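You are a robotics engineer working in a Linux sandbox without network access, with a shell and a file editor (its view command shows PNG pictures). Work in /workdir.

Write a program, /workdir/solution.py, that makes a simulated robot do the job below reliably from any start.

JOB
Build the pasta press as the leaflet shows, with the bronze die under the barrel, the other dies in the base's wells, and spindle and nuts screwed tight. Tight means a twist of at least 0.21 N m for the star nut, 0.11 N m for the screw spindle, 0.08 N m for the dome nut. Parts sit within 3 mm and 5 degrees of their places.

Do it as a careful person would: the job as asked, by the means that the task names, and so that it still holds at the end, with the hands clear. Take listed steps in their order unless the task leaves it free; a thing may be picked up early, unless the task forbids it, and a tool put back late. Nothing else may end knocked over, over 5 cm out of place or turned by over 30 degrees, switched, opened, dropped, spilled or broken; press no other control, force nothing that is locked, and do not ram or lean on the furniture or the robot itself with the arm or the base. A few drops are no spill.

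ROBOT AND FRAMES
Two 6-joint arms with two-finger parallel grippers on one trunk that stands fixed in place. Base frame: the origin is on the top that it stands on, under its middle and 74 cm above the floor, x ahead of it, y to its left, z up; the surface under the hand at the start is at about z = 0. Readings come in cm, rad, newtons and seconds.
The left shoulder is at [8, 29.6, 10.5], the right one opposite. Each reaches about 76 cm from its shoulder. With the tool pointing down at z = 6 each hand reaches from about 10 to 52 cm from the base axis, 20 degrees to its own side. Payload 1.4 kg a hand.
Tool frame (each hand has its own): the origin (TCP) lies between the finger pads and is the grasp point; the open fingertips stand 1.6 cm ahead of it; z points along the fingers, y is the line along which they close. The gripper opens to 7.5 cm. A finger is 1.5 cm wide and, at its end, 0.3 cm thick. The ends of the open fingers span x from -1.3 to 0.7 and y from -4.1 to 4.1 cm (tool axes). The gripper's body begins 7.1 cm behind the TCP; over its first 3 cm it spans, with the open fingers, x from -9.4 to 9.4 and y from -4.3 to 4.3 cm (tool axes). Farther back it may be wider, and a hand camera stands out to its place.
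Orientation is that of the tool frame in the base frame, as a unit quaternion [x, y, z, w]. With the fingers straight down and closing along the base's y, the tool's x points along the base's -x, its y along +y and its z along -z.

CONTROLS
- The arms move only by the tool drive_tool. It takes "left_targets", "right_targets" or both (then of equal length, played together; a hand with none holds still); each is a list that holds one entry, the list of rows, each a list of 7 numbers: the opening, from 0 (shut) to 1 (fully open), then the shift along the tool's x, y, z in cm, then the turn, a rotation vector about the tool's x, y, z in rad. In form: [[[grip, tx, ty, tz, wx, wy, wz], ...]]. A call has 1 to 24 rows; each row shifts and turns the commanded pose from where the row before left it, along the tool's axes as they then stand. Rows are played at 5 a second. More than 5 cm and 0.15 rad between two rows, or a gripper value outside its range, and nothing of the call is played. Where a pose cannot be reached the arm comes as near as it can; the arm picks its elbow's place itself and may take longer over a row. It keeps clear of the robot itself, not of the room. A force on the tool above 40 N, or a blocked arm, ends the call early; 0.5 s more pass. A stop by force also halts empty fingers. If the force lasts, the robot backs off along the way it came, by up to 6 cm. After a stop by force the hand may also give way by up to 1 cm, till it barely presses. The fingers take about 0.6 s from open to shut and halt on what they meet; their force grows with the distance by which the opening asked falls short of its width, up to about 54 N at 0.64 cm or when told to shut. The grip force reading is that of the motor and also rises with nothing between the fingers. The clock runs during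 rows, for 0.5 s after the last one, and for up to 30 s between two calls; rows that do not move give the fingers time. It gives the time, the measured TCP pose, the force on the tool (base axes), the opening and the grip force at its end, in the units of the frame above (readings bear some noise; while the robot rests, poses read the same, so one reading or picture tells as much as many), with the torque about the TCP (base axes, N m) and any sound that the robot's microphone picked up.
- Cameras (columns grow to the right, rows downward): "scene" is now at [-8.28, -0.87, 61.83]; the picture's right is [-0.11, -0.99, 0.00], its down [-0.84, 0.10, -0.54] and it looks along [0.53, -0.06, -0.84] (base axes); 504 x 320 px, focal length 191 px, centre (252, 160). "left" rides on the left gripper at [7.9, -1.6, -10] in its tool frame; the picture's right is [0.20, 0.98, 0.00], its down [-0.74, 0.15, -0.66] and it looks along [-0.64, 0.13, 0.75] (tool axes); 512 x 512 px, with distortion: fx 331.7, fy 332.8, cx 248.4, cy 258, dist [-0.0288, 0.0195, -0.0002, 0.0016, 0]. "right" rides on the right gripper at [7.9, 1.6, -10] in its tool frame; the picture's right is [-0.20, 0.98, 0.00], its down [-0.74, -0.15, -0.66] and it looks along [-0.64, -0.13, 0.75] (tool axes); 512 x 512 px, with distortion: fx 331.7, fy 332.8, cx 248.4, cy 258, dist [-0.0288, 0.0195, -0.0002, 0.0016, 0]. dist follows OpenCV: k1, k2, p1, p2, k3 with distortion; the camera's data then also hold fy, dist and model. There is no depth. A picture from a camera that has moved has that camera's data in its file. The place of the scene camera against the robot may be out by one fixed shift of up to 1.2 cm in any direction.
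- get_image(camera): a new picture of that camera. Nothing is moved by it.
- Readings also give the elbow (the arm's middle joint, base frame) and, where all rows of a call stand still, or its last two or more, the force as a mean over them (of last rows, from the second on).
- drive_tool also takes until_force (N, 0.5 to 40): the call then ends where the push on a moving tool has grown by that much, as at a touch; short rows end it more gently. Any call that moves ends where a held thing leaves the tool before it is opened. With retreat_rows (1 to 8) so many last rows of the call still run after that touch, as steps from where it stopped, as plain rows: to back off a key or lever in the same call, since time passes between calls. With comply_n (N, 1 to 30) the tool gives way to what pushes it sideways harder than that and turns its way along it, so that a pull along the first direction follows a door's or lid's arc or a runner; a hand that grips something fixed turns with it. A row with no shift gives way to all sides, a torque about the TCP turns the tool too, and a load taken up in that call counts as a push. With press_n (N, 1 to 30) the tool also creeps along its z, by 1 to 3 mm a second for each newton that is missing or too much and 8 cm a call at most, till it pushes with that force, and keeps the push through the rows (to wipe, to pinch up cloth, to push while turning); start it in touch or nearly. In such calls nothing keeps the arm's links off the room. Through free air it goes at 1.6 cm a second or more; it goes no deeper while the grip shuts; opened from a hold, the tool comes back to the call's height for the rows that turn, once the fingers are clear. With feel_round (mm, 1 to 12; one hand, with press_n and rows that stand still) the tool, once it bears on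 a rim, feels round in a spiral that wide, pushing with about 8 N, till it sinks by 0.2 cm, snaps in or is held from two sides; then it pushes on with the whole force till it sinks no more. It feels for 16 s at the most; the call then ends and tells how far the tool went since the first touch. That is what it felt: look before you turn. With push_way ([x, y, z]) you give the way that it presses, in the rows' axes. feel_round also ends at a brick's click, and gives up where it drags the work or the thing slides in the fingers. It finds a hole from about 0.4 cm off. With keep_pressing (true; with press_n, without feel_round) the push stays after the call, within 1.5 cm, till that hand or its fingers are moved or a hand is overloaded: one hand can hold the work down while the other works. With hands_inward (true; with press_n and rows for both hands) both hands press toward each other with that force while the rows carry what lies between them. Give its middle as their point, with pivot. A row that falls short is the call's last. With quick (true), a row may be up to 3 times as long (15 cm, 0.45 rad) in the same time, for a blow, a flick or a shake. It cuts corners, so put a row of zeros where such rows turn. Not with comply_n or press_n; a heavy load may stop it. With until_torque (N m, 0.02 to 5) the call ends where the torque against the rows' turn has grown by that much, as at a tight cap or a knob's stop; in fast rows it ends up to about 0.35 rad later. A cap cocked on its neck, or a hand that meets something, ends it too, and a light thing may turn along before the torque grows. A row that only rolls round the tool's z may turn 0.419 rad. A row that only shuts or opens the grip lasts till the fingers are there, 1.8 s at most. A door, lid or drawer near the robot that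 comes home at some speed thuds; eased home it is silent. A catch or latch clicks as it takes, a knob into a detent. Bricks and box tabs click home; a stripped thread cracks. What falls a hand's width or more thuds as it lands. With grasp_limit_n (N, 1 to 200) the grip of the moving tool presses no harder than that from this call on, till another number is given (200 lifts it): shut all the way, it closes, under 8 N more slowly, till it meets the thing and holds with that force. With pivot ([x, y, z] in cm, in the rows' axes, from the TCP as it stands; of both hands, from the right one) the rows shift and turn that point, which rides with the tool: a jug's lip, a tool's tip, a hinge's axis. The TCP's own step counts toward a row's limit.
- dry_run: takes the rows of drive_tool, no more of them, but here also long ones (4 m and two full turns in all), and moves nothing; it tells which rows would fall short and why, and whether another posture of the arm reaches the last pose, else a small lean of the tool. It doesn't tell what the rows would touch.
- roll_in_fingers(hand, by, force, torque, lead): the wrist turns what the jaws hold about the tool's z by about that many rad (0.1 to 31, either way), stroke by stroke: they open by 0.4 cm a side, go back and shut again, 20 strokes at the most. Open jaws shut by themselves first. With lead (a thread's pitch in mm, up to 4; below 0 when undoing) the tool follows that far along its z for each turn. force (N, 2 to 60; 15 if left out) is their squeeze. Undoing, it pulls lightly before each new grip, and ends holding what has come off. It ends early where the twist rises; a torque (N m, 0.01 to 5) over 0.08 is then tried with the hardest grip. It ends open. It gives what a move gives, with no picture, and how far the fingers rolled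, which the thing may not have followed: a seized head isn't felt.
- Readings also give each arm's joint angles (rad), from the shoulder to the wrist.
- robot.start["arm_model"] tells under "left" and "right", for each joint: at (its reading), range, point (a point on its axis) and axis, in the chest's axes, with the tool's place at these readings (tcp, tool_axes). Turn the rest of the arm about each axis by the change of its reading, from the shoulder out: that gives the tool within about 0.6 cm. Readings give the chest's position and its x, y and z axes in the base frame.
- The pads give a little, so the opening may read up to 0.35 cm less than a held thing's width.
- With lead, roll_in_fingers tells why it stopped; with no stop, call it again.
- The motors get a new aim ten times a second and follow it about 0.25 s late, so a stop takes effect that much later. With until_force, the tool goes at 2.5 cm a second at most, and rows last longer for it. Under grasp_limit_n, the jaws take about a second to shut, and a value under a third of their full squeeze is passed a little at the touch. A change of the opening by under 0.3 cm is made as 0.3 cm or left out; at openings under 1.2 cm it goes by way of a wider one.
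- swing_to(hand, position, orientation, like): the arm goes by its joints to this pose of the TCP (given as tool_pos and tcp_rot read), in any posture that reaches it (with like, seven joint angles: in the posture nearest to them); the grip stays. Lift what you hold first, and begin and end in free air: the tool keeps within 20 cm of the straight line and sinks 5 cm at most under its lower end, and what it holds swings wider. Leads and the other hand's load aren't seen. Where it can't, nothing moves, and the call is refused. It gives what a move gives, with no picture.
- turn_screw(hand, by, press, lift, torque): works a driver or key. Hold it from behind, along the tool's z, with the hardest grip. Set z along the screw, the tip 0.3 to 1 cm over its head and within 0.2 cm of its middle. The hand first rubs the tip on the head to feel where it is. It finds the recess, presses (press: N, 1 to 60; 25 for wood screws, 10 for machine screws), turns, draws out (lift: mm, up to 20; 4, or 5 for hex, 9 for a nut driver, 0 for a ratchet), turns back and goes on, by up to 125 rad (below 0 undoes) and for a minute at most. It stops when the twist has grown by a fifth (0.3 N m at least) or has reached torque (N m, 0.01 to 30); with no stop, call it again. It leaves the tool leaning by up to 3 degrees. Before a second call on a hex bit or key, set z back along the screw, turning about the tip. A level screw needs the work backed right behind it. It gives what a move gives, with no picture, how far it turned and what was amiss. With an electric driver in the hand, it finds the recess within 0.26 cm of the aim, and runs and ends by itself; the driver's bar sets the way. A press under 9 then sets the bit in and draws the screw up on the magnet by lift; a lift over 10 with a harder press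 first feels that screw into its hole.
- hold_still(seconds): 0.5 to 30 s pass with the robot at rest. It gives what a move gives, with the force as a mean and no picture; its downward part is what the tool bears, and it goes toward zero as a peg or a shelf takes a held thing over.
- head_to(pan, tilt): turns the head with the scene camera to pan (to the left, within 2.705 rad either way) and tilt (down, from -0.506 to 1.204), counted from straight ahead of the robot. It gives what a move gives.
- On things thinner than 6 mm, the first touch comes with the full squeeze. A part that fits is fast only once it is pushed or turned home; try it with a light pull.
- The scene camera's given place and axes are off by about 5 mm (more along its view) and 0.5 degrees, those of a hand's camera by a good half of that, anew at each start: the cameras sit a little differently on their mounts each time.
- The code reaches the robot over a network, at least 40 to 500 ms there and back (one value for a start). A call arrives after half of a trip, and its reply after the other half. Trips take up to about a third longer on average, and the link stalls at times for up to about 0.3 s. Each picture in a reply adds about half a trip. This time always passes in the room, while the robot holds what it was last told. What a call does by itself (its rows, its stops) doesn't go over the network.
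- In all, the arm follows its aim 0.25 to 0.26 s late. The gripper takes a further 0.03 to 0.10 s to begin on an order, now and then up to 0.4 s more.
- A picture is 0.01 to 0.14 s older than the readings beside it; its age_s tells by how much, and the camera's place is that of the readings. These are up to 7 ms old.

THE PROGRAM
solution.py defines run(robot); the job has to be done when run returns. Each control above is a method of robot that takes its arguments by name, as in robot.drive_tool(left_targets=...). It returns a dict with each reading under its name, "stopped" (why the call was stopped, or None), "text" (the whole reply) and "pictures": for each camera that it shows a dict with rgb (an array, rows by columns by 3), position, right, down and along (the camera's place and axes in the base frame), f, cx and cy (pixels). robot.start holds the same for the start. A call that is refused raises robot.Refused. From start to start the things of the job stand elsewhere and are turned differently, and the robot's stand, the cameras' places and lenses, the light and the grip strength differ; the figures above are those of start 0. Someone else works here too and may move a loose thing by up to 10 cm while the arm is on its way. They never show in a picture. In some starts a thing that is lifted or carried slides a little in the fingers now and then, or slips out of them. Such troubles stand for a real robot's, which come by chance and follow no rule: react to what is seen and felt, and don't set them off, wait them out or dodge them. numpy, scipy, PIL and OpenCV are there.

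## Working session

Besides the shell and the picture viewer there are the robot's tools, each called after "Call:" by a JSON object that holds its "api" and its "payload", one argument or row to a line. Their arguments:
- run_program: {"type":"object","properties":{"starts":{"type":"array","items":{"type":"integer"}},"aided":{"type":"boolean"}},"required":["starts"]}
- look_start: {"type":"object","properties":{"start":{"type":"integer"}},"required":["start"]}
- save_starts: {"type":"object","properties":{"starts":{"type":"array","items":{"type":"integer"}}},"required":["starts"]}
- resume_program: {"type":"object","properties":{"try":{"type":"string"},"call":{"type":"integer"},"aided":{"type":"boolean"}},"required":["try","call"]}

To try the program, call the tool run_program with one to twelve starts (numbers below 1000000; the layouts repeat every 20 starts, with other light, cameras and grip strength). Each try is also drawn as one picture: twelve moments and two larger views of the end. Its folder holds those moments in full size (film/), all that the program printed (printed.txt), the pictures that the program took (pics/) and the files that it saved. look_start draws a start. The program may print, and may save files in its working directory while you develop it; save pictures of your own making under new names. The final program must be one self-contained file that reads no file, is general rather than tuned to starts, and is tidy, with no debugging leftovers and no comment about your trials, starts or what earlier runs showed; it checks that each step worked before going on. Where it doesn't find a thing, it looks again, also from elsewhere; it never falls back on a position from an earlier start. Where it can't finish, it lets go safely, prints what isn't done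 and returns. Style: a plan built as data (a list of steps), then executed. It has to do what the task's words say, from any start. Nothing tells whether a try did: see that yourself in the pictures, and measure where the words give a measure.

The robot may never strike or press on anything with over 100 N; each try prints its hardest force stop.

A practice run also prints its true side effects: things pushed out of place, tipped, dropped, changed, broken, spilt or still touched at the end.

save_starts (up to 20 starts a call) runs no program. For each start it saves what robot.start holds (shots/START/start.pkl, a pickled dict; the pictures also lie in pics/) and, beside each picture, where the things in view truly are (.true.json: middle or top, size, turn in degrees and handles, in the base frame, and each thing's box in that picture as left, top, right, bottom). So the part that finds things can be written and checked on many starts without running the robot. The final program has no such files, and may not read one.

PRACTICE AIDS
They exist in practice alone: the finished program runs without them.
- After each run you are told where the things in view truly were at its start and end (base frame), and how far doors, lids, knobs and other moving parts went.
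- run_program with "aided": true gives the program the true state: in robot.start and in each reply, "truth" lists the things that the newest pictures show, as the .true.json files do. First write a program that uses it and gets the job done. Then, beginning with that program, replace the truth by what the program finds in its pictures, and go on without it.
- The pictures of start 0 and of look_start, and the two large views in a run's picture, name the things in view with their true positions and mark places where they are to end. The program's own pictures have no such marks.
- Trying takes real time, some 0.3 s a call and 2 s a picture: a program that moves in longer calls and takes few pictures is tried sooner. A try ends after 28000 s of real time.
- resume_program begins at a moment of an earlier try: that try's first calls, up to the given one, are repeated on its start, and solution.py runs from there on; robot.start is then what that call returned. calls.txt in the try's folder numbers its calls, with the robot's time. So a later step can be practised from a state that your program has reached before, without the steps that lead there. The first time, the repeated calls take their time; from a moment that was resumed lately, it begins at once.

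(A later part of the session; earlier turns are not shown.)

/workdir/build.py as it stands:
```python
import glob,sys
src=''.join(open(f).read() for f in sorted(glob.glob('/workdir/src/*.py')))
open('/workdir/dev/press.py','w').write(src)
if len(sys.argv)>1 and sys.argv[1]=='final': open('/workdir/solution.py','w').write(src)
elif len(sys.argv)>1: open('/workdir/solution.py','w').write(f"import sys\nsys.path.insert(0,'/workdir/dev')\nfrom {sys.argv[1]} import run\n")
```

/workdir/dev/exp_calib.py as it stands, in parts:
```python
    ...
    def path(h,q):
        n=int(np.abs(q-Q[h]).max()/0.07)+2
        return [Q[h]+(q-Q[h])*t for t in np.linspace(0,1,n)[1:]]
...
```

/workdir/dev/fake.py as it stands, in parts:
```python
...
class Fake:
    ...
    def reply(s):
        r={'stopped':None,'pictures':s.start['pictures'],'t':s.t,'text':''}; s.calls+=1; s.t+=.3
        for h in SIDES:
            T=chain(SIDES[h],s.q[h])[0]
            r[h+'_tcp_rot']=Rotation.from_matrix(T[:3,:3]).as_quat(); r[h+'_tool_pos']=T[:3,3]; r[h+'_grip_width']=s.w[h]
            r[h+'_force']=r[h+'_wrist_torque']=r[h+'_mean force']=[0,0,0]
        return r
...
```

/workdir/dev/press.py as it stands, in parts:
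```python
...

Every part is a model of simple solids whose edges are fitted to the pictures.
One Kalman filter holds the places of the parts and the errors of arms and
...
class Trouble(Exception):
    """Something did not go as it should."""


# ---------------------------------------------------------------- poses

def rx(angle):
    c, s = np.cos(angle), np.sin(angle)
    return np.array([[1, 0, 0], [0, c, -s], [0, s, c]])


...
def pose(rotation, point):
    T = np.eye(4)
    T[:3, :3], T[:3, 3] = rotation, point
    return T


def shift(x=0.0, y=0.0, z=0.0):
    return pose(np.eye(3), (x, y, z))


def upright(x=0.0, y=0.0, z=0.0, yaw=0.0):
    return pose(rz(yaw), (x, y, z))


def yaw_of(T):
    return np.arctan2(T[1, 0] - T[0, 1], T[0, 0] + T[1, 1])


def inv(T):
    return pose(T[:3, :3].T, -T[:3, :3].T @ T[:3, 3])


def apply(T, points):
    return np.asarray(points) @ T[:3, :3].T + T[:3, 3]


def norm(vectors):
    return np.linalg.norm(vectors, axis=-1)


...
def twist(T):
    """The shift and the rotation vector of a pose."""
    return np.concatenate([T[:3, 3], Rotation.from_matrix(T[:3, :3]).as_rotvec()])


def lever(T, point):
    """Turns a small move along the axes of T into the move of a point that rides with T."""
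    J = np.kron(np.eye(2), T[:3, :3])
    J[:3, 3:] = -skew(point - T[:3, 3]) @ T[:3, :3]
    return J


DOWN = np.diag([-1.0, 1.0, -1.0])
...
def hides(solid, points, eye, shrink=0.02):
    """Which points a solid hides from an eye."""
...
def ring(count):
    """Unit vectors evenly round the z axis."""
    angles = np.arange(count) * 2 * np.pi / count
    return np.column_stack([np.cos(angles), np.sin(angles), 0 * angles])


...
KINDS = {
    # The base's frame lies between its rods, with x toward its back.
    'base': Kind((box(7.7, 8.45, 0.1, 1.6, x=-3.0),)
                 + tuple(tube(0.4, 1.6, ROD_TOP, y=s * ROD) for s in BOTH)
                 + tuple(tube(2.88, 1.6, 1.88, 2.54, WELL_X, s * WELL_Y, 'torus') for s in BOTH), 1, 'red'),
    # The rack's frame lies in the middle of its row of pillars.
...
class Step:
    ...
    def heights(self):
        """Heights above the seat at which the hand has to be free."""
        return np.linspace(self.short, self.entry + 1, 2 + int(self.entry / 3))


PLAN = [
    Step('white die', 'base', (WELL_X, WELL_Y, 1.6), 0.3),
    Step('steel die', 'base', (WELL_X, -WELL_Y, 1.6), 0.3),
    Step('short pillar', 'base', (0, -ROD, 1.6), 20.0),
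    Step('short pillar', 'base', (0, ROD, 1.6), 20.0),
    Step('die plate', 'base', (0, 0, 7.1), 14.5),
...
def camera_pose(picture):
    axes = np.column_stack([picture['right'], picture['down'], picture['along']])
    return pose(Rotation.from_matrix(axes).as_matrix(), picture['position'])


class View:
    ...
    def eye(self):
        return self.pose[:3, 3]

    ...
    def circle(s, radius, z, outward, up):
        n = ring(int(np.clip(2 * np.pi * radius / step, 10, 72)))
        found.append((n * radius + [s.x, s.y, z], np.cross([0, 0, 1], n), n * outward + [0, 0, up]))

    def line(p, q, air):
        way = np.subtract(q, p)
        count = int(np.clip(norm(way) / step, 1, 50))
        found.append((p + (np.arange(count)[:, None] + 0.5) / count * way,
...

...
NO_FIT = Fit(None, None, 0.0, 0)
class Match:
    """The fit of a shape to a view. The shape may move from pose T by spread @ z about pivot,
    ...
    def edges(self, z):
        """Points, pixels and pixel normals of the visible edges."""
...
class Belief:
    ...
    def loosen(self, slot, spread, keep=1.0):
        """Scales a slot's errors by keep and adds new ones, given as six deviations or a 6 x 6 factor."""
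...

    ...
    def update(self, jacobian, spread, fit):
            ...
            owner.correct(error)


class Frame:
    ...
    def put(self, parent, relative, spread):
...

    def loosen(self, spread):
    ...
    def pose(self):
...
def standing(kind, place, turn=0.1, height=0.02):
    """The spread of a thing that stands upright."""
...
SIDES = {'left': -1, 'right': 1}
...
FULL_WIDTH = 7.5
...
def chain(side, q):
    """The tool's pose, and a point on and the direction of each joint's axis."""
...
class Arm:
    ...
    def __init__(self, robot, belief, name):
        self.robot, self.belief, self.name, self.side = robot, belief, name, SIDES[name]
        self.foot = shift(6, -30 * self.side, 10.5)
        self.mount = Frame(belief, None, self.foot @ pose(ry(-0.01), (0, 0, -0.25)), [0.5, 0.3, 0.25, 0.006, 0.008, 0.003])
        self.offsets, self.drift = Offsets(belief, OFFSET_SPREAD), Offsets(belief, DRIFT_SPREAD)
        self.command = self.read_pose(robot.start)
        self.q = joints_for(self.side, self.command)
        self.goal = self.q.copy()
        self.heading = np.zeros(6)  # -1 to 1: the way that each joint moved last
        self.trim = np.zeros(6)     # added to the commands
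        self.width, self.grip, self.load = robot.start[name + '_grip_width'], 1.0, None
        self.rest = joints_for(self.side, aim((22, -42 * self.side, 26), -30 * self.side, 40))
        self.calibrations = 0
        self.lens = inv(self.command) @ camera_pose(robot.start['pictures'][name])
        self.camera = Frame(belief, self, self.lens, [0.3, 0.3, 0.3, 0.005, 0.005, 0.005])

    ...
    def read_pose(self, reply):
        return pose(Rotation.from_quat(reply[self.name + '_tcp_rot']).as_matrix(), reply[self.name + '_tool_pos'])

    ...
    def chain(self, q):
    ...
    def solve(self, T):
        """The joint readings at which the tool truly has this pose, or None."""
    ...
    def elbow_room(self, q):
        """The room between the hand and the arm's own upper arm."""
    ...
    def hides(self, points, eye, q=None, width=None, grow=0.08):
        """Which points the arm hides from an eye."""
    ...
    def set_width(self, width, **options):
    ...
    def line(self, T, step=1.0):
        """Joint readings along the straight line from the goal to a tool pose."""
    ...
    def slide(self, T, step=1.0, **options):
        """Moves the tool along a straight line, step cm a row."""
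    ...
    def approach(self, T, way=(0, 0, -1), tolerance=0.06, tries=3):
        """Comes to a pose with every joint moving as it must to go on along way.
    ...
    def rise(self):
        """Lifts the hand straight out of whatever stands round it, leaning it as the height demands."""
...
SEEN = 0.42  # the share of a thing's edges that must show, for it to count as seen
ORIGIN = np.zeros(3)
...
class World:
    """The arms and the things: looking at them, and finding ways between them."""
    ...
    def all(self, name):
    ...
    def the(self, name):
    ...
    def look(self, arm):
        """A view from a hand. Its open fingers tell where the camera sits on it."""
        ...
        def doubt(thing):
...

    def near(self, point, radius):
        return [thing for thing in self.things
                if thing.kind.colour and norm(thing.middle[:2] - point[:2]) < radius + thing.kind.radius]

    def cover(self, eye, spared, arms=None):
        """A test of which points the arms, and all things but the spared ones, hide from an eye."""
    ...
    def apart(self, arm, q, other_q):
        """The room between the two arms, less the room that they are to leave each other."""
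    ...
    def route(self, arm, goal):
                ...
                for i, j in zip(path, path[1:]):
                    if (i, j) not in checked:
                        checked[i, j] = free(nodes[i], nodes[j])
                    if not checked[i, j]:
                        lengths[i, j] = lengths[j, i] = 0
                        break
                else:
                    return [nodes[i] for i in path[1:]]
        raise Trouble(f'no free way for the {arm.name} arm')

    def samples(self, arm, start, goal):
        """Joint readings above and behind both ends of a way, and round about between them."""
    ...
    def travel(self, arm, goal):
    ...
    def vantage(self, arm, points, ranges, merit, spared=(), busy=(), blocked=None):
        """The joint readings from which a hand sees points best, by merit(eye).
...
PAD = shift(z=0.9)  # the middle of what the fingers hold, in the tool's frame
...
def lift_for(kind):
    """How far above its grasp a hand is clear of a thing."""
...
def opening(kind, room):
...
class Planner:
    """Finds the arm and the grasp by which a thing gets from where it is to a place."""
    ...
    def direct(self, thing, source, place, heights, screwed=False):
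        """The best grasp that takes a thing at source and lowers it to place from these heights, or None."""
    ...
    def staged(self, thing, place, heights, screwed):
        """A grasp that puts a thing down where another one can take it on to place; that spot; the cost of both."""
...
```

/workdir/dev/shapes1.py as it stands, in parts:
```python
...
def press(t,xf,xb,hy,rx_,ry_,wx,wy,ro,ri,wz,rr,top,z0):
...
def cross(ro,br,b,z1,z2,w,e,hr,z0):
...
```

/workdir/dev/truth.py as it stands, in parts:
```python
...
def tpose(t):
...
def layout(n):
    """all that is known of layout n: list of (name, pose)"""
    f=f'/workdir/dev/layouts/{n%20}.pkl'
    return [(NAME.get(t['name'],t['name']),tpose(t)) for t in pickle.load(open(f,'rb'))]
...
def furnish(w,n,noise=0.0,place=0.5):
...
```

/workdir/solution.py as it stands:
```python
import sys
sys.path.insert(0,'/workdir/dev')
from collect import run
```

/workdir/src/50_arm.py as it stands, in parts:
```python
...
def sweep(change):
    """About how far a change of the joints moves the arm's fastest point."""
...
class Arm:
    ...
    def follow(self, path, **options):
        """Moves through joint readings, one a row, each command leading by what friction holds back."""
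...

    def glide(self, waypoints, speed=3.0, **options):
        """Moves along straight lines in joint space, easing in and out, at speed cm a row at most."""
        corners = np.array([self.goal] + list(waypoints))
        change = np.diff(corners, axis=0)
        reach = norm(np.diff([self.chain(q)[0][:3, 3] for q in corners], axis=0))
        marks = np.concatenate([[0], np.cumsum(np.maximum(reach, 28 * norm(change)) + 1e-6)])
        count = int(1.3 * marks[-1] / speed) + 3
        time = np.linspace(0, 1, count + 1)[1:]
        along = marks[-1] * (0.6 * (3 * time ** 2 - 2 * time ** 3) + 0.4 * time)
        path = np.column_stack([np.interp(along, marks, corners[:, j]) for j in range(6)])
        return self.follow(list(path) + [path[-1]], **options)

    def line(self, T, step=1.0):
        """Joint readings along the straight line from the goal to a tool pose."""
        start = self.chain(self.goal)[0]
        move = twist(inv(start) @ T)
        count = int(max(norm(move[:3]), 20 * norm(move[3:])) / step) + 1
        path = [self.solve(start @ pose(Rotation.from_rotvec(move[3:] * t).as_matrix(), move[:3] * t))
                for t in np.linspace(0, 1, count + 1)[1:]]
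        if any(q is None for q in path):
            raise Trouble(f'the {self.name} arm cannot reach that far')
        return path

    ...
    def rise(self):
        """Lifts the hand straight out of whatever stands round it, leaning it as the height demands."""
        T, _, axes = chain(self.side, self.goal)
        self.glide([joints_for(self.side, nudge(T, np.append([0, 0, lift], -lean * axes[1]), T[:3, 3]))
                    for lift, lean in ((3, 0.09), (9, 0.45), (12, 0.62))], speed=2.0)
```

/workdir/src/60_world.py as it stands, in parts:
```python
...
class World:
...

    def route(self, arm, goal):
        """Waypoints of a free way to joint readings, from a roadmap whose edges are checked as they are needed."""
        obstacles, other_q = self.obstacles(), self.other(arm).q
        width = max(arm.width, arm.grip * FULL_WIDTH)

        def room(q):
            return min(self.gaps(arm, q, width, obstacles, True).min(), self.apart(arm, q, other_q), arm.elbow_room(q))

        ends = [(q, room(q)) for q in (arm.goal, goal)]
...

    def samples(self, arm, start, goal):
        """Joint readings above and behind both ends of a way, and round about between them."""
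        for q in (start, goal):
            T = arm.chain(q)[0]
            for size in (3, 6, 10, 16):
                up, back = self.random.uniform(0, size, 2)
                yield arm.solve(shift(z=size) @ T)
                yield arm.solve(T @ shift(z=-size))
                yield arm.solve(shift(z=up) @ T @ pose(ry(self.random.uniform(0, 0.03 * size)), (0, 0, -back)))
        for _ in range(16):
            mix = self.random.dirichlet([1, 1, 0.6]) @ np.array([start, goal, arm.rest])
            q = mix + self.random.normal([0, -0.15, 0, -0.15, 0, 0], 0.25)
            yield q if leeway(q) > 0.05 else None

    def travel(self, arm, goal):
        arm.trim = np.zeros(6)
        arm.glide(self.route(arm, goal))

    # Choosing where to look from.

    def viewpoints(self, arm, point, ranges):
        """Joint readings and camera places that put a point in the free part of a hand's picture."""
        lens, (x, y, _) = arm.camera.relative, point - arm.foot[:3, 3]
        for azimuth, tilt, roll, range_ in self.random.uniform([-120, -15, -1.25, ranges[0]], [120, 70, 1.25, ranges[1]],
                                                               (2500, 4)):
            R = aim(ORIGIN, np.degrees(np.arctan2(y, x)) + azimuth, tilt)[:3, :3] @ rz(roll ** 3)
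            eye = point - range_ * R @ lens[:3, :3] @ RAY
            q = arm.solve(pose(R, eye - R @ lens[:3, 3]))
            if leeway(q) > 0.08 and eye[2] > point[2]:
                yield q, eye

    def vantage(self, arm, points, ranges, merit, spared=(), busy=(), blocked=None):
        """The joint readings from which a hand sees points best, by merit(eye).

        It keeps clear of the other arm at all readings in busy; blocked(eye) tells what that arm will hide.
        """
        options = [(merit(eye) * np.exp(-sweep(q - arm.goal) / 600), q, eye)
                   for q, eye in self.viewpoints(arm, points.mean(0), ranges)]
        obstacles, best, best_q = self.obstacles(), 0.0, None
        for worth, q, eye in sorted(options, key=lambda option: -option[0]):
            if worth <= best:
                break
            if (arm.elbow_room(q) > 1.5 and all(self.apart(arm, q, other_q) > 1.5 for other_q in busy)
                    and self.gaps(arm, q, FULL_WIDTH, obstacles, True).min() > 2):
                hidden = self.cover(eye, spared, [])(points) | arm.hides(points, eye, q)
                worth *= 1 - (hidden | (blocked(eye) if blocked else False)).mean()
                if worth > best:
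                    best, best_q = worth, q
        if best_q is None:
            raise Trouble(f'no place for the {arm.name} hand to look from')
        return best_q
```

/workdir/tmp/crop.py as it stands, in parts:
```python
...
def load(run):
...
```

```bash
cd /workdir && cat > src/80_job.py <<'E'


# ---------------------------------------------------------------- handling the parts

HOVER = 0.7  # how far above its entry a part is lined up
SLIP = np.array([0.12, 0.02, 0.12, 0.004, 0.03, 0.004])  # how a part may sit in the fingers, about the pad


class Job:
    def __init__(self, robot):
        self.world = World(robot)
        self.planner = Planner(self.world)

    # Getting about.

    def park(self, arm):
        self.world.travel(arm, arm.rest)

    def go(self, arm, goal, busy=()):
        """Brings an arm to joint readings; the other arm makes way for them, and for those in busy."""
        world, other = self.world, self.world.other(arm)
        if goal is None:
            raise Trouble(f'the {arm.name} arm cannot reach that far')
        if any(world.apart(arm, q, other.q) < 1 for q in [goal, *busy] if q is not None):
            self.park(other)
        try:
            world.travel(arm, goal)
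        except Blocked:
            self.park(other)
            world.travel(arm, goal)

    def withdraw(self, arm):
        """Draws the open hand out from round a thing, upward or backward."""
        T, obstacles = arm.chain(arm.goal)[0], self.world.obstacles()

        def room(end):
            if arm.solve(end) is None:
                return -np.inf
            gaps = [self.world.gaps(arm, q, arm.width, obstacles).min() for q in arm.line(end, 0.7)]
            return 5 * min(gaps) + min(gaps[-1], 2)
        ends = [shift(z=up) @ T @ shift(z=-back) for up, back in ((5, 0), (0, 5), (3, 3), (8, 0), (-1, 5))]
        arm.slide(max(ends, key=room))

    def inspect(self, arms, thing):
        """Looks at a thing and its neighbours from these hands; tells the best share of its edges that showed."""
        shares = [self.world.study(self.world.look(arm), self.world.near(thing.middle, 9))[thing] for arm in arms]
        return max(share or 0 for share in shares)

    # Taking.

    def pick(self, thing, grasp):
        arm, kind = grasp.arm, thing.kind

        def tool(height):
            return shift(z=height) @ thing.pose @ grasp.hold
        lift = lift_for(kind)
        arm.grip = opening(kind, 0.8) / FULL_WIDTH
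        self.go(arm, arm.solve(tool(lift)), [arm.solve(tool(0))])
        thing.loosen(standing(kind, 0.1, 0.02, 0))
        if self.inspect([arm], thing) <= SEEN:
            raise Trouble(f'the {thing.name} is not where it was')
        arm.slide(tool(lift - 1))
        arm.slide(tool(1.0))
        self.inspect([arm], thing)
        arm.approach(tool(0), tolerance=0.12, tries=2)
        arm.set_width(0)
        log('gripped', arm.width, 'off', twist(inv(tool(0)) @ arm.pose))  # DEBUG
        if abs(arm.width - kind.width) > 0.6:
            raise Trouble(f'the fingers missed the {thing.name}')
        self.attach(arm, thing, grasp.hold)
        arm.slide(shift(z=lift) @ arm.chain(arm.goal)[0], step=0.8)

    def attach(self, arm, thing, hold):
        """From now on the thing rides with the hand, in the middle between its fingers."""
        relative = inv(arm.pose) @ thing.pose
        off_middle = (relative @ hold @ PAD)[1, 3]
        thing.put(arm, shift(y=-off_middle) @ relative, np.zeros(6))
        arm.load = thing
        self.doubt_hold(arm, SLIP + [0, 0.03, 0, 0.01, 0, 0.01])

    def doubt_hold(self, arm, spread):
        arm.load.loosen(lever(inv(arm.load.relative) @ PAD, ORIGIN) @ np.diag(spread))

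    def let_go(self, arm, parent, relative, spread):
        thing = arm.load
        arm.set_width(opening(thing.kind, 0.4))
        thing.put(parent, relative, spread)
        arm.load = None
        self.withdraw(arm)

    def set_down(self, thing, grasp, spot):
        arm = grasp.arm

        def tool(height):
            return spot @ upright(z=height, yaw=grasp.turn) @ inv(thing.relative)
        self.go(arm, arm.solve(tool(3)), [arm.solve(tool(0))])
        self.doubt_hold(arm, SLIP)
        self.inspect([arm], thing)
        arm.slide(tool(0.8))
        arm.slide(tool(-0.1), step=0.3)
        self.let_go(arm, None, upright(*thing.pose[:2, 3], 0, yaw_of(thing.pose)), standing(thing.kind, 0.2, 0.05))
        self.inspect([arm], thing)

    def fetch(self, step):
        """Ends with a part of this step in a hand that can put it in place."""
        planner, place = self.planner, self.world.the(step.onto).pose @ shift(*step.seat)
        loose = [thing for thing in self.world.all(step.part) if not thing.mounted]
        for _ in range(3):
            plans = [(planner.direct(thing, thing.pose, place, step.heights, step.pitch > 0), thing) for thing in loose]
            plans = [(grasp, thing) for grasp, thing in plans if grasp]
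            if plans:
                grasp, thing = min(plans, key=lambda plan: plan[0].cost)
                log('direct', grasp.arm.name, grasp.cost, np.degrees(np.arccos(-grasp.hold[2, 2])))  # DEBUG
                self.pick(thing, grasp)
                return thing, grasp
            for thing in loose:
                grasp, spot, _ = planner.staged(thing, place, step.heights, step.pitch > 0)
                if grasp:
                    log('staged', grasp.arm.name, grasp.cost, spot[:2, 3])  # DEBUG
                    self.pick(thing, grasp)
                    self.set_down(thing, grasp, spot)
                    break
        raise Trouble(f'no hand can bring the {step.part} to its place')

    # Fitting.

    def post_watcher(self, arm, step, part_pose, readings):
        """Brings the other hand to where it sees the part and its entry from the side. Returns the hands that look."""
        world, watcher, thing = self.world, self.world.other(arm), arm.load
        skin = thing.kind.skin[thing.kind.skin[:, 2] < 2.5]
        points = apply(part_pose, np.concatenate([skin, skin[skin[:, 2] < 0.1] - [0, 0, HOVER + 0.3]]))
        middle = points.mean(0)
        own = (arm.chain(readings[0])[0] @ arm.camera.relative)[:3, 3] - middle

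        def merit(eye):
            ray = eye - middle
            return norm(np.cross(own / norm(own), ray)) ** 2 / norm(ray) ** 3 * np.hypot(*ray[:2] / norm(ray))
        try:
            watcher.grip = 1.0
            goal = world.vantage(watcher, points, (18, 30), merit, [thing, world.the(step.onto)], readings + [arm.q],
                                 lambda eye: arm.hides(points, eye, readings[0]))
            world.travel(watcher, goal)
        except Trouble:
            log('no watcher')  # DEBUG
            return [arm]
        return [arm, watcher]

    def insert(self, step, thing, grasp):
        arm, onto = grasp.arm, self.world.the(step.onto)

        def place(height):
            return onto.pose @ shift(*step.seat) @ upright(z=height, yaw=grasp.turn)

        def tool(height):
            return place(height) @ inv(thing.relative)
        readings = [q for q in (arm.solve(tool(height)) for height in step.heights[::-1]) if q is not None]
        self.go(arm, arm.solve(tool(step.heights[-1])), readings)
        eyes = self.post_watcher(arm, step, place(step.entry + HOVER), readings)
        self.doubt_hold(arm, SLIP)
        self.inspect(eyes, thing)
        for _ in range(4):
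            arm.approach(tool(step.entry + HOVER))
            self.inspect(eyes, thing)
            miss = twist(inv(place(step.entry + HOVER)) @ thing.pose)
            log('miss', miss, 'sd', self.world.doubt(thing, onto))  # DEBUG
            if norm(miss[:2]) < 0.06 and norm(miss[3:5]) < 0.02 and (thing.kind.fold != 2 or abs(miss[5]) < 0.008):
                break
        bite = step.entry - 0.25 if step.pitch else max(step.entry - 0.8, step.short - 0.1)
        arm.slide(tool(bite), step=0.25)
        log('bite', twist(inv(place(bite)) @ thing.pose))  # DEBUG
        self.doubt_hold(arm, SLIP)
        self.inspect(eyes, thing)
        miss = twist(inv(place(bite)) @ thing.pose)
        log('seen', miss)  # DEBUG
        if step.pitch:
            return eyes
        if miss[2] > 0.35:
            raise Trouble(f'the {thing.name} did not go in')
        if bite > step.short:
            arm.slide(tool(min(bite, step.short + 0.7)), step=0.8)
            arm.slide(tool(step.short - 0.15), step=0.3)
            log('down', twist(inv(place(step.short)) @ thing.pose))  # DEBUG
        self.let_go(arm, onto, shift(*step.seat) @ upright(yaw=grasp.turn), [0.1, 0.1, 0.2, 0.02, 0.02, 0.01])
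        share = self.inspect(eyes, thing)
        log('check', share, twist(inv(place(0)) @ thing.pose))  # DEBUG
        thing.put(onto, upright(*thing.relative[:2, 3], step.seat[2], yaw_of(thing.relative)),
                  standing(thing.kind, 0.04, 0.005))
        thing.mounted = True
        self.world.the('base').loosen(standing(KINDS['base'], 0.03, 0.003, 0))
        return eyes

    def do(self, step):
        self.insert(step, *self.fetch(step))
E
python3 - <<'E'
p='/workdir/src/10_geometry.py'; s=open(p).read()
s=s.replace('''    """Something did not go as it should."""
''','''    """Something did not go as it should."""


class Blocked(Trouble):
    """There is no free way for an arm."""


log = print  # DEBUG
''')
open(p,'w').write(s)
p='/workdir/src/60_world.py'; s=open(p).read()
s=s.replace("raise Trouble(f'no free way","raise Blocked(f'no free way")
s=s.replace('''    def near(self''','''    def doubt(self, thing, other):
        """The standard deviations of a thing's pose against another's."""
        jacobian = thing.jacobian(thing.pose[:3, 3]) - other.jacobian(thing.pose[:3, 3])
        return np.sqrt(np.diag(jacobian @ self.belief.covariance @ jacobian.T))

    def near(self''')
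open(p,'w').write(s)
p='/workdir/src/25_plan.py'; s=open(p).read()
s=s.replace("self.entry + 1, 2","self.entry + 1.5, 2")
open(p,'w').write(s)
p='/workdir/build.py'; s=open(p).read()
s=s.replace("open('/workdir/solution.py','w').write(src)","open('/workdir/solution.py','w').write(''.join(l for l in src.splitlines(True) if '# DEBUG' not in l))")
open(p,'w').write(s)
E
cat > dev/rig.py <<'E'
"""development rig: call counting, overlays, state pickles"""
import press, pickle, time, os, json, traceback
from press import *
np.set_printoptions(precision=2,suppress=True,linewidth=170)
class Rob:
    def __init__(s,robot,n=0):
        s._r=robot; s.start=robot.start; s.Refused=robot.Refused; s.n=n; s.t=robot.start.get('t',0); s.last=robot.start; s.f=open('calls.pkl','wb'); s.t0=time.time()
        pickle.dump(('start',{},robot.start,n),s.f)
    def __getattr__(s,name):
        if name.startswith('_'): raise AttributeError(name)
        f=getattr(s._r,name)
        def call(**k):
            r=f(**k); s.n+=1; s.t=r.get('t',s.t)
            if 't' in r: s.last=r
            if r.get('truth'): s.truth=r['truth']
            pickle.dump((name,k,{a:b for a,b in r.items() if a!='text' or r.get('stopped')},s.n),s.f); s.f.flush()
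            if r.get('stopped'): log('STOPPED',r['stopped'])
            return r
        return call
R=[None]
def fmt(a):
    if isinstance(a,(float,np.floating)): return f'{a:.2f}'
    if isinstance(a,np.ndarray) and a.shape==(6,): return '['+' '.join(f'{10*x:.1f}' for x in a[:3])+' mm '+' '.join(f'{np.degrees(x):.1f}' for x in a[3:])+' deg]'
    return str(a)
LOGF=[None]
def log(*a):
    if LOGF[0] is None: LOGF[0]=open('log.txt','w')
    print(f'{R[0].n:4d} {R[0].t:6.1f}',*[fmt(x) for x in a],file=LOGF[0],flush=True)
press.log=log
def overlay(w,view,shares,name):
    im=cv2.resize(view.rgb[:,:,::-1],None,fx=2,fy=2,interpolation=cv2.INTER_CUBIC)
    for t,sh in shares.items():
        if sh is None: continue
        m=Match(view,t.kind.shape,t.pose,np.zeros((6,1)),t.middle,w.cover(view.eye,[t]))
        for p in m.edges(np.zeros(1))[1]: cv2.circle(im,(int((p[0]*2+.5)*16),int((p[1]*2+.5)*16)),14,(0,255,0) if sh>SEEN else (255,0,255),-1,cv2.LINE_AA,4)
    if view.rgb.shape[0]==512: im=im[::-1,::-1].copy()
    os.makedirs('ov',exist_ok=True); cv2.imwrite(f'ov/{name}.jpg',im,[cv2.IMWRITE_JPEG_QUALITY,88])
_study=World.study
def study(w,view,things):
    before={t:t.middle-view.eye for t in things}
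    sh=_study(w,view,things)
    cam=next((a.name for a in w.arms if a.camera is view.camera),'scene')
    log('   look',cam,'; '.join(f'{t.name} {s:.2f} d{10*norm(t.middle-view.eye-before[t]):.1f}' for t,s in sh.items() if s is not None))
    overlay(w,view,sh,f'{R[0].n:04d}'); return sh
World.study=study
def set_robot(job,robot):
    job.world.robot=robot
    for a in job.world.arms: a.robot=robot
def save(job,tag):
    rob=job.world.robot; set_robot(job,None); os.makedirs('st',exist_ok=True)
    pickle.dump((job,tag),open(f'st/{rob.n}.pkl','wb')); set_robot(job,rob); log('SAVED',tag)
def begin(robot):
    """returns rob, job or None, tag"""
    cfg=json.load(open('/workdir/dev/cfg.json'))
    if cfg.get('resume'):
        run,n=cfg['resume']; job,tag=pickle.load(open(f'/workdir/runs/{run}/st/{n}.pkl','rb'))
        R[0]=Rob(robot,n); set_robot(job,R[0]); return R[0],job,tag,cfg
    R[0]=Rob(robot); return R[0],None,None,cfg
E
cat > dev/steps.py <<'E'
from rig import *
from truth import *
def which(robot):
    b=[t for t in robot.start['truth'] if t['name']=='press base'][0]
    return min(range(20),key=lambda n:norm(dict(layout(n))['base'][:2,3]-tpose(b)[:2,3]))
def setup(rob):
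    job=Job(rob); w=job.world; furnish(w,which(rob),0.3)
    for a in w.arms: a.rise()
    for a in w.arms: job.park(a)
    for a,names in zip(w.arms,(['steel die','rack','base'],['piston','base'])):
        for n in names:
            t=w.the(n); p=t.pose[:3,3]; pts=p+np.concatenate([ring(8)*6,[[0,0,0]]])
            q=w.vantage(a,pts,(24,42),lambda eye:(eye[2]-p[2])/norm(eye-p)**1.5,[t],[w.other(a).q])
            job.go(a,q); w.study(w.look(a),w.near(p,25))
        job.park(a)
    return job
def run(robot):
    rob,job,k,cfg=begin(robot)
    try:
        if job is None: job=setup(rob); k=0; save(job,0)
        for k in range(k,cfg['until']):
            if k in cfg.get('skip',[]): continue
            log('STEP',k,PLAN[k].part); job.do(PLAN[k]); save(job,k+1)
    except Exception: log(traceback.format_exc()[-900:])
    print('real',round(time.time()-rob.t0),'cpu',round(time.process_time()))
E
echo '{"until":4}' > dev/cfg.json; python3 build.py steps; mkdir -p tmp/w; cat > tmp/t.py <<'E'
import sys,os; sys.path.insert(0,'/workdir/dev'); os.chdir('/workdir/tmp/w')
from fake import *
import steps, press
press.World.observe=lambda s,v,t,needed=0:0.9
press.World.fit=lambda *a,**k:NO_FIT
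f=Fake(1); d=f.drive_tool
def drive(**k):
    r=d(**k)
    for h in SIDES: r[h+'_grip_width']=max(r[h+'_grip_width'],W[0])
    return r
W=[0]; f.drive_tool=drive
_p=Job.pick
def pick(s,t,g): W[0]=t.kind.width; _p(s,t,g)
Job.pick=pick
def gi(camera):
    r=f.reply(); p=dict(f.start['pictures'][camera])
    if camera!='scene':
        T0=pose(Rotation.from_quat(f.start[camera+'_tcp_rot']).as_matrix(),f.start[camera+'_tool_pos']); C=chain(SIDES[camera],f.q[camera])[0]@inv(T0)@camera_pose(p)
        p.update(position=C[:3,3],right=C[:3,0],down=C[:3,1],along=C[:3,2])
    return {'pictures':{camera:p}}
f.get_image=gi
steps.run(f)
E
python3 tmp/t.py; grep -v look tmp/w/log.txt
```

```text
real 17 cpu 18
  21   62.6 SAVED 0
  21   62.6 STEP 0 white die
  21   62.6 direct left 1.62 20.00
  29   79.4 gripped 4.80 off [-0.4 -0.4 -0.7 mm 0.1 -0.1 0.1 deg]
  39  101.8 miss [1.4 0.5 0.0 mm -0.0 0.0 0.3 deg] sd [10.4 10.0 5.5 mm 2.4 2.7 3.4 deg]
  42  105.0 miss [-0.0 -0.0 0.0 mm -0.0 0.0 0.0 deg] sd [10.4 10.0 5.5 mm 2.4 2.7 3.4 deg]
  43  107.6 bite [0.0 0.0 -0.0 mm 0.0 -0.0 -0.0 deg]
  45  107.6 seen [0.0 -0.0 0.0 mm 0.0 0.0 -0.0 deg]
  49  112.2 check 0.90 [0.0 0.0 0.0 mm 0.0 0.0 0.0 deg]
  49  112.2 SAVED 1
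  49  112.2 STEP 1 steel die
  49  112.2 direct left 1.63 20.00
  51  121.6  in do
    self.insert(step, *self.fetch(step))
                       ~~~~~~~~~~^^^^^^
  File "/workdir/dev/press.py", line 1378, in fetch
    self.pick(thing, grasp)
    ~~~~~~~~~^^^^^^^^^^^^^^
  File "/workdir/tmp/t.py", line 13, in pick
    def pick(s,t,g): W[0]=t.kind.width; _p(s,t,g)
                                        ~~^^^^^^^
  File "/workdir/dev/press.py", line 1322, in pick
    self.go(arm, arm.solve(tool(lift)), [arm.solve(tool(0))])
    ~~~~~~~^^^^^^^^^^^^^^^^^^^^^^^^^^^^^^^^^^^^^^^^^^^^^^^^^^
  File "/workdir/dev/press.py", line 1294, in go
    world.travel(arm, goal)
    ~~~~~~~~~~~~^^^^^^^^^^^
  File "/workdir/dev/press.py", line 1120, in travel
    arm.glide(self.route(arm, goal))
              ~~~~~~~~~~^^^^^^^^^^^
  File "/workdir/dev/press.py", line 1102, in route
    raise Blocked(f'no free way for the {arm.name} arm')
press.Blocked: no free way for the left arm
```

```bash
cd /workdir && wc -l src/*; cat > tmp/t2.py <<'E'
import sys,os,pickle; sys.path.insert(0,'/workdir/dev')
from fake import *
np.set_printoptions(precision=2,suppress=True,linewidth=170)
job,_=pickle.load(open('tmp/w/st/49.pkl','rb')); w=job.world; a=w.arms[0]
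t=w.the('steel die'); st=PLAN[1]
g=job.planner.direct(t,t.pose,w.the('base').pose@shift(*st.seat),st.heights)
goal=a.solve(shift(z=5)@t.pose@g.hold); obs=w.obstacles()
for q in (a.goal,goal): print(q,a.chain(q)[0][:3,3],w.gaps(a,q,6.4,obs),w.apart(a,q,w.arms[1].q),a.elbow_room(q))
print(w.arms[1].pose[:3,3])
for q in w.samples(a,a.goal,goal):
    if q is not None: print(a.chain(q)[0][:3,3],w.gaps(a,q,6.4,obs).min().round(1),w.apart(a,q,w.arms[1].rest).round(1),end=' | ')
E
python3 tmp/t2.py
```

```text
  190 src/10_geometry.py
   86 src/20_parts.py
   40 src/25_plan.py
  224 src/30_vision.py
   93 src/40_belief.py
  288 src/50_arm.py
  233 src/60_world.py
  110 src/70_planner.py
  193 src/80_job.py
 1457 total
[ 0.67 -0.21  2.03  0.97  1.57  0.02] [26.11 13.78 11.71] [5.   5.   0.46 5.   5.   5.   5.   5.   5.   5.   5.   5.   5.   5.   5.   5.   5.   5.   5.   5.   5.   5.   5.  ] 2.9006590937074606 7.952496907833212
[-0.7   0.06  1.96  0.77  1.6   0.06] [30.54 50.91  7.19] [5.   5.   5.   5.   5.   5.   5.   5.   5.   5.   5.   4.11 5.   5.   5.   5.   5.   5.   5.   5.   5.   5.   5.  ] 20.208748750138348 12.62044023658703
[19.97  3.3   6.36]
[26.11 13.78 14.71] 0.6 34.2 | [25.29 14.4  14.53] 0.7 34.2 | [25.41 14.31 14.77] 0.7 34.2 | [26.11 13.78 17.71] 2.2 34.1 | [24.48 15.03 17.35] 3.0 34.1 | [26.01 13.85 12.65] 0.3 34.3 | [26.11 13.78 21.71] 3.7 33.9 | [23.39 15.86 21.11] 5.0 33.8 | [25.71 14.08 15.75] 0.5 34.2 | [30.54 50.91 10.19] 5.0 45.4 | [29.81 50.2  10.01] 5.0 44.7 | [30.12 50.5  10.1 ] 5.0 45.3 | [30.54 50.91 13.19] 5.0 45.3 | [29.07 49.48 12.83] 5.0 43.8 | [29.56 49.96 11.76] 5.0 45.9 | [30.54 50.91 17.19] 5.0 45.6 | [28.08 48.53 16.59] 5.0 43.0 | [28.64 49.07 16.56] 5.0 47.3 | [30.54 50.91 23.19] 5.0 46.7 | [26.61 47.11 22.22] 5.0 42.7 | [36.63 27.14  8.43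] 0.9 43.0 | [45.   42.72 28.88] 5.0 41.7 | [20.55 16.6  14.22] 4.0 36.0 | [21.76 41.93 10.18] 3.7 37.6 | [35.37 27.42  4.08] -0.1 43.0 | [24.13 34.54 31.82] 2.6 28.5 | [37.45 14.27 21.83] 2.6 40.4 | [35.84 31.24 26.59] 4.1 38.6 | [23.66 50.11 11.11] 5.0 41.1 | [37.35 30.76  6.81] -1.4 43.7 | [22.67 52.41 13.  ] 4.5 35.8 | [21.97 36.98  5.25] 2.0 43.0 | [28.74 44.88 12.67] 5.0 38.6 | [14.11 38.14 46.74] 2.3 30.0 | [26.46 22.4  -1.19] -3.7 43.0 | [40.07 50.67 14.09] 4.6 44.6 | 
```

```bash
cd /workdir && python3 - <<'E'
p='/workdir/src/50_arm.py'; s=open(p).read()
a=s.index("    def glide("); b=s.index("    def line(")
s=s[:a]+'''    def glide(self, waypoints, pace=lambda q: 2.0):
        """Moves along straight lines in joint space, by at most pace(q) a row, easing into ends and corners."""
        path, speeds = [self.goal], [0.4]
        for q in waypoints:
            piece = np.linspace(path[-1], q, int(sweep(q - path[-1]) / 1.5) + 2)[1:]
            path += list(piece)
            speeds += [pace(q) for q in piece[:-1]] + [min(pace(q), 2.0)]
        speeds[-1] = 0.4
        steps = sweep(np.diff(path, axis=0)) + 1e-6
        marks = np.append(0, np.cumsum(steps))
        speeds = np.sqrt((np.square(speeds) + 2.0 * np.abs(marks[:, None] - marks)).min(1))
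        times = np.append(0, np.cumsum(2 * steps / (speeds[1:] + speeds[:-1])))
        rows = np.linspace(0, times[-1], int(times[-1]) + 2)[1:]
        return self.follow(np.column_stack([np.interp(rows, times, joint) for joint in np.transpose(path)]))

'''+s[b:]
s=s.replace("(12, 0.62))], speed=2.0)","(12, 0.62))])")
open(p,'w').write(s)
p='/workdir/src/60_world.py'; s=open(p).read()
a=s.index("    def route("); b=s.index("    def samples(")
s=s[:a]+'''    def travel(self, arm, goal):
        """Moves an arm to joint readings by a free way, the slower the less room there is."""
        obstacles, other_q = self.obstacles(), self.other(arm).q
        width = max(arm.width, arm.grip * FULL_WIDTH)

        def room(q):
            return min(self.gaps(arm, q, width, obstacles, True).min(), self.apart(arm, q, other_q), arm.elbow_room(q))

        for ramp in (0.12, 0.05, 0.015):
            waypoints = self.route(arm, goal, room, ramp)
            if waypoints:
                arm.trim = np.zeros(6)
                return arm.glide(waypoints, lambda q: np.clip(0.6 + 1.5 * room(q), 0.8, 5.5))
        raise Blocked(f'no free way for the {arm.name} arm')

    def route(self, arm, goal, room, ramp):
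        """Waypoints from a roadmap whose edges are checked as they are needed, or None.

        The room that is asked for grows by ramp with the distance from either end.
        """
        ends = [(q, room(q)) for q in (arm.goal, goal)]

        def surplus(q):
            return room(q) - min([1.5] + [gap - 0.15 + ramp * sweep(q - end) for end, gap in ends])

        def free(a, b):
            length, done = sweep(b - a), 0.0
            while done < length:
                spare = surplus(a + (b - a) * done / length)
                if spare < 0:
                    return False
                done += max(spare, 0.8)
            return True

        if free(arm.goal, goal):
            return [goal]
        nodes, checked = [arm.goal, goal], {}
        for _ in range(3):
            nodes += [q for q in self.samples(arm, arm.goal, goal) if q is not None and surplus(q) > 0]
            lengths = sweep(np.array(nodes)[:, None] - nodes) + 6
            for (i, j), is_free in checked.items():
                lengths[i, j] = lengths[j, i] = lengths[i, j] * is_free
            for _ in range(60):
                before, path = dijkstra(lengths, indices=1, return_predecessors=True)[1], [0]
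                while before[path[-1]] >= 0:
                    path.append(before[path[-1]])
                if path[-1] != 1:
                    break
                for i, j in zip(path, path[1:]):
                    if (i, j) not in checked:
                        checked[i, j] = free(nodes[i], nodes[j])
                    if not checked[i, j]:
                        lengths[i, j] = lengths[j, i] = 0
                        break
                else:
                    return [nodes[i] for i in path[1:]]
        return None

'''+s[b:]
a=s.rindex("    def travel(self, arm, goal):\n        arm.trim"); b=s.index("    # Choosing where")
s=s[:a]+s[b:]
open(p,'w').write(s)
p='/workdir/src/80_job.py'; s=open(p).read()
s=s.replace("((5, 0), (0, 5), (3, 3), (8, 0), (-1, 5))","((5, 0), (0, 5), (3, 3), (8, 0), (-1, 5), (0, 8))")
s=s.replace("return 5 * min(gaps) + min(gaps[-1], 2)","return 5 * min(gaps) + min(gaps[-1], 2) - 0.02 * len(gaps)")
open(p,'w').write(s)
E
echo '{"until":13}' > dev/cfg.json; python3 build.py steps;python3 tmp/t.py; grep -v "look\|miss\|bite\|seen\|check\|SAVED\|gripped\|down" tmp/w/log.txt
```

```text
real 82 cpu 82
  18   55.0 STEP 0 white die
  18   55.0 direct left 1.62 20.00
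  46  100.8 STEP 1 steel die
  46  100.8 direct left 1.63 20.00
  58  128.2 for the {arm.name} arm')
press.Blocked: no free way for the left arm

During handling of the above exception, another exception occurred:

Traceback (most recent call last):
  File "/workdir/dev/steps.py", line 23, in run
    log('STEP',k,PLAN[k].part); job.do(PLAN[k]); save(job,k+1)
                                ~~~~~~^^^^^^^^^
  File "/workdir/dev/press.py", line 1468, in do
    self.insert(step, *self.fetch(step))
    ~~~~~~~~~~~^^^^^^^^^^^^^^^^^^^^^^^^^
  File "/workdir/dev/press.py", line 1432, in insert
    self.go(arm, arm.solve(tool(step.heights[-1])), readings)
    ~~~~~~~^^^^^^^^^^^^^^^^^^^^^^^^^^^^^^^^^^^^^^^^^^^^^^^^^^
  File "/workdir/dev/press.py", line 1305, in go
    world.travel(arm, goal)
    ~~~~~~~~~~~~^^^^^^^^^^^
  File "/workdir/dev/press.py", line 1074, in travel
    raise Blocked(f'no free way for the {arm.name} arm')
press.Blocked: no free way for the left arm
```

```bash
cd /workdir && cat > tmp/t2.py <<'E'
import sys,os,pickle; sys.path.insert(0,'/workdir/dev')
from fake import *
np.set_printoptions(precision=2,suppress=True,linewidth=170)
job,_=pickle.load(open('tmp/w/st/46.pkl','rb')); w=job.world; a=w.arms[0]
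t=w.the('steel die'); st=PLAN[1]; place=w.the('base').pose@shift(*st.seat)
g=job.planner.direct(t,t.pose,place,st.heights)
T=place@upright(yaw=g.turn,z=1.8)@g.hold; print(np.degrees(yaw_of(T@pose(DOWN,ORIGIN))))
t.put(a,inv(g.hold),np.zeros(6)); a.load=t
obs=w.obstacles()
for h in range(0,20):
    for TT in (shift(z=h)@T,T@shift(z=-h)):
        q=a.solve(TT)
        if q is not None: print(h,w.gaps(a,q,4.8,obs,True).min().round(2),w.gaps(a,q,4.8,obs,True).argmin(),end=' | ')
    print()
import cProfile
cProfile.run('for i in range(300): w.gaps(a,q if q is not None else a.q,4.8,obs,True); w.apart(a,a.q,a.q); a.elbow_room(a.q)',sort='cumtime')
E
python3 tmp/t2.py | head -48
```

```text
-36.99999999999999
0 0.27 2 | 0 0.27 2 | 
1 0.27 2 | 1 0.61 2 | 
2 0.27 2 | 2 0.94 2 | 
3 0.27 2 | 3 1.28 2 | 
4 0.27 2 | 4 1.62 2 | 
5 0.27 2 | 5 1.96 2 | 
6 0.27 2 | 6 2.3 2 | 
7 0.27 2 | 7 2.65 2 | 
8 0.54 2 | 8 2.99 2 | 
9 1.34 2 | 9 3.5 2 | 
10 2.19 2 | 10 4.16 2 | 
11 2.91 2 | 11 4.93 2 | 
12 3.75 2 | 12 5.0 0 | 
13 4.52 2 | 13 5.0 0 | 
14 4.91 2 | 14 5.0 0 | 
15 5.0 0 | 15 5.0 0 | 
16 5.0 0 | 16 5.0 0 | 
17 5.0 0 | 17 5.0 0 | 
18 5.0 0 | 18 5.0 0 | 
19 5.0 0 | 19 5.0 0 | 
         385203 function calls in 1.205 seconds

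   Ordered by: cumulative time

   ncalls  tottime  percall  cumtime  percall filename:lineno(function)
        1    0.000    0.000    1.205    1.205 {built-in method builtins.exec}
        1    0.003    0.003    1.205    1.205 <string>:1(<module>)
      300    0.089    0.000    0.814    0.003 press.py:1042(gaps)
     1200    0.041    0.000    0.373    0.000 press.py:795(link_balls)
      900    0.011    0.000    0.341    0.000 press.py:809(coarse_balls)
      900    0.003    0.000    0.270    0.000 {built-in method builtins.min}
     5100    0.080    0.000    0.267    0.000 press.py:1053(<genexpr>)
      300    0.015    0.000    0.262    0.001 press.py:1056(apart)
     7200    0.010    0.000    0.257    0.000 press.py:73(norm)
     7200    0.105    0.000    0.246    0.000 _linalg.py:2623(norm)
     4200    0.172    0.000    0.172    0.000 press.py:127(distance)
    23400    0.169    0.000    0.169    0.000 {method 'reduce' of 'numpy.ufunc' objects}
     1200    0.011    0.000    0.139    0.000 press.py:763(chain)
    10800    0.129    0.000    0.131    0.000 press.py:69(apply)
     4800    0.071    0.000    0.127    0.000 function_base.py:26(linspace)
      300    0.005    0.000    0.126    0.000 press.py:815(elbow_room)
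     1200    0.046    0.000    0.102    0.000 press.py:674(chain)
    11100    0.008    0.000    0.038    0.000 {method 'any' of 'numpy.ndarray' objects}
     6900    0.028    0.000    0.038    0.000 _shape_base_impl.py:628(column_stack)
    11100    0.005    0.000    0.030    0.000 _methods.py:57(_any)
      600    0.011    0.000    0.029    0.000 _function_base_impl.py:5473(insert)
    18900    0.025    0.000    0.025    0.000 {built-in method numpy.array}
```

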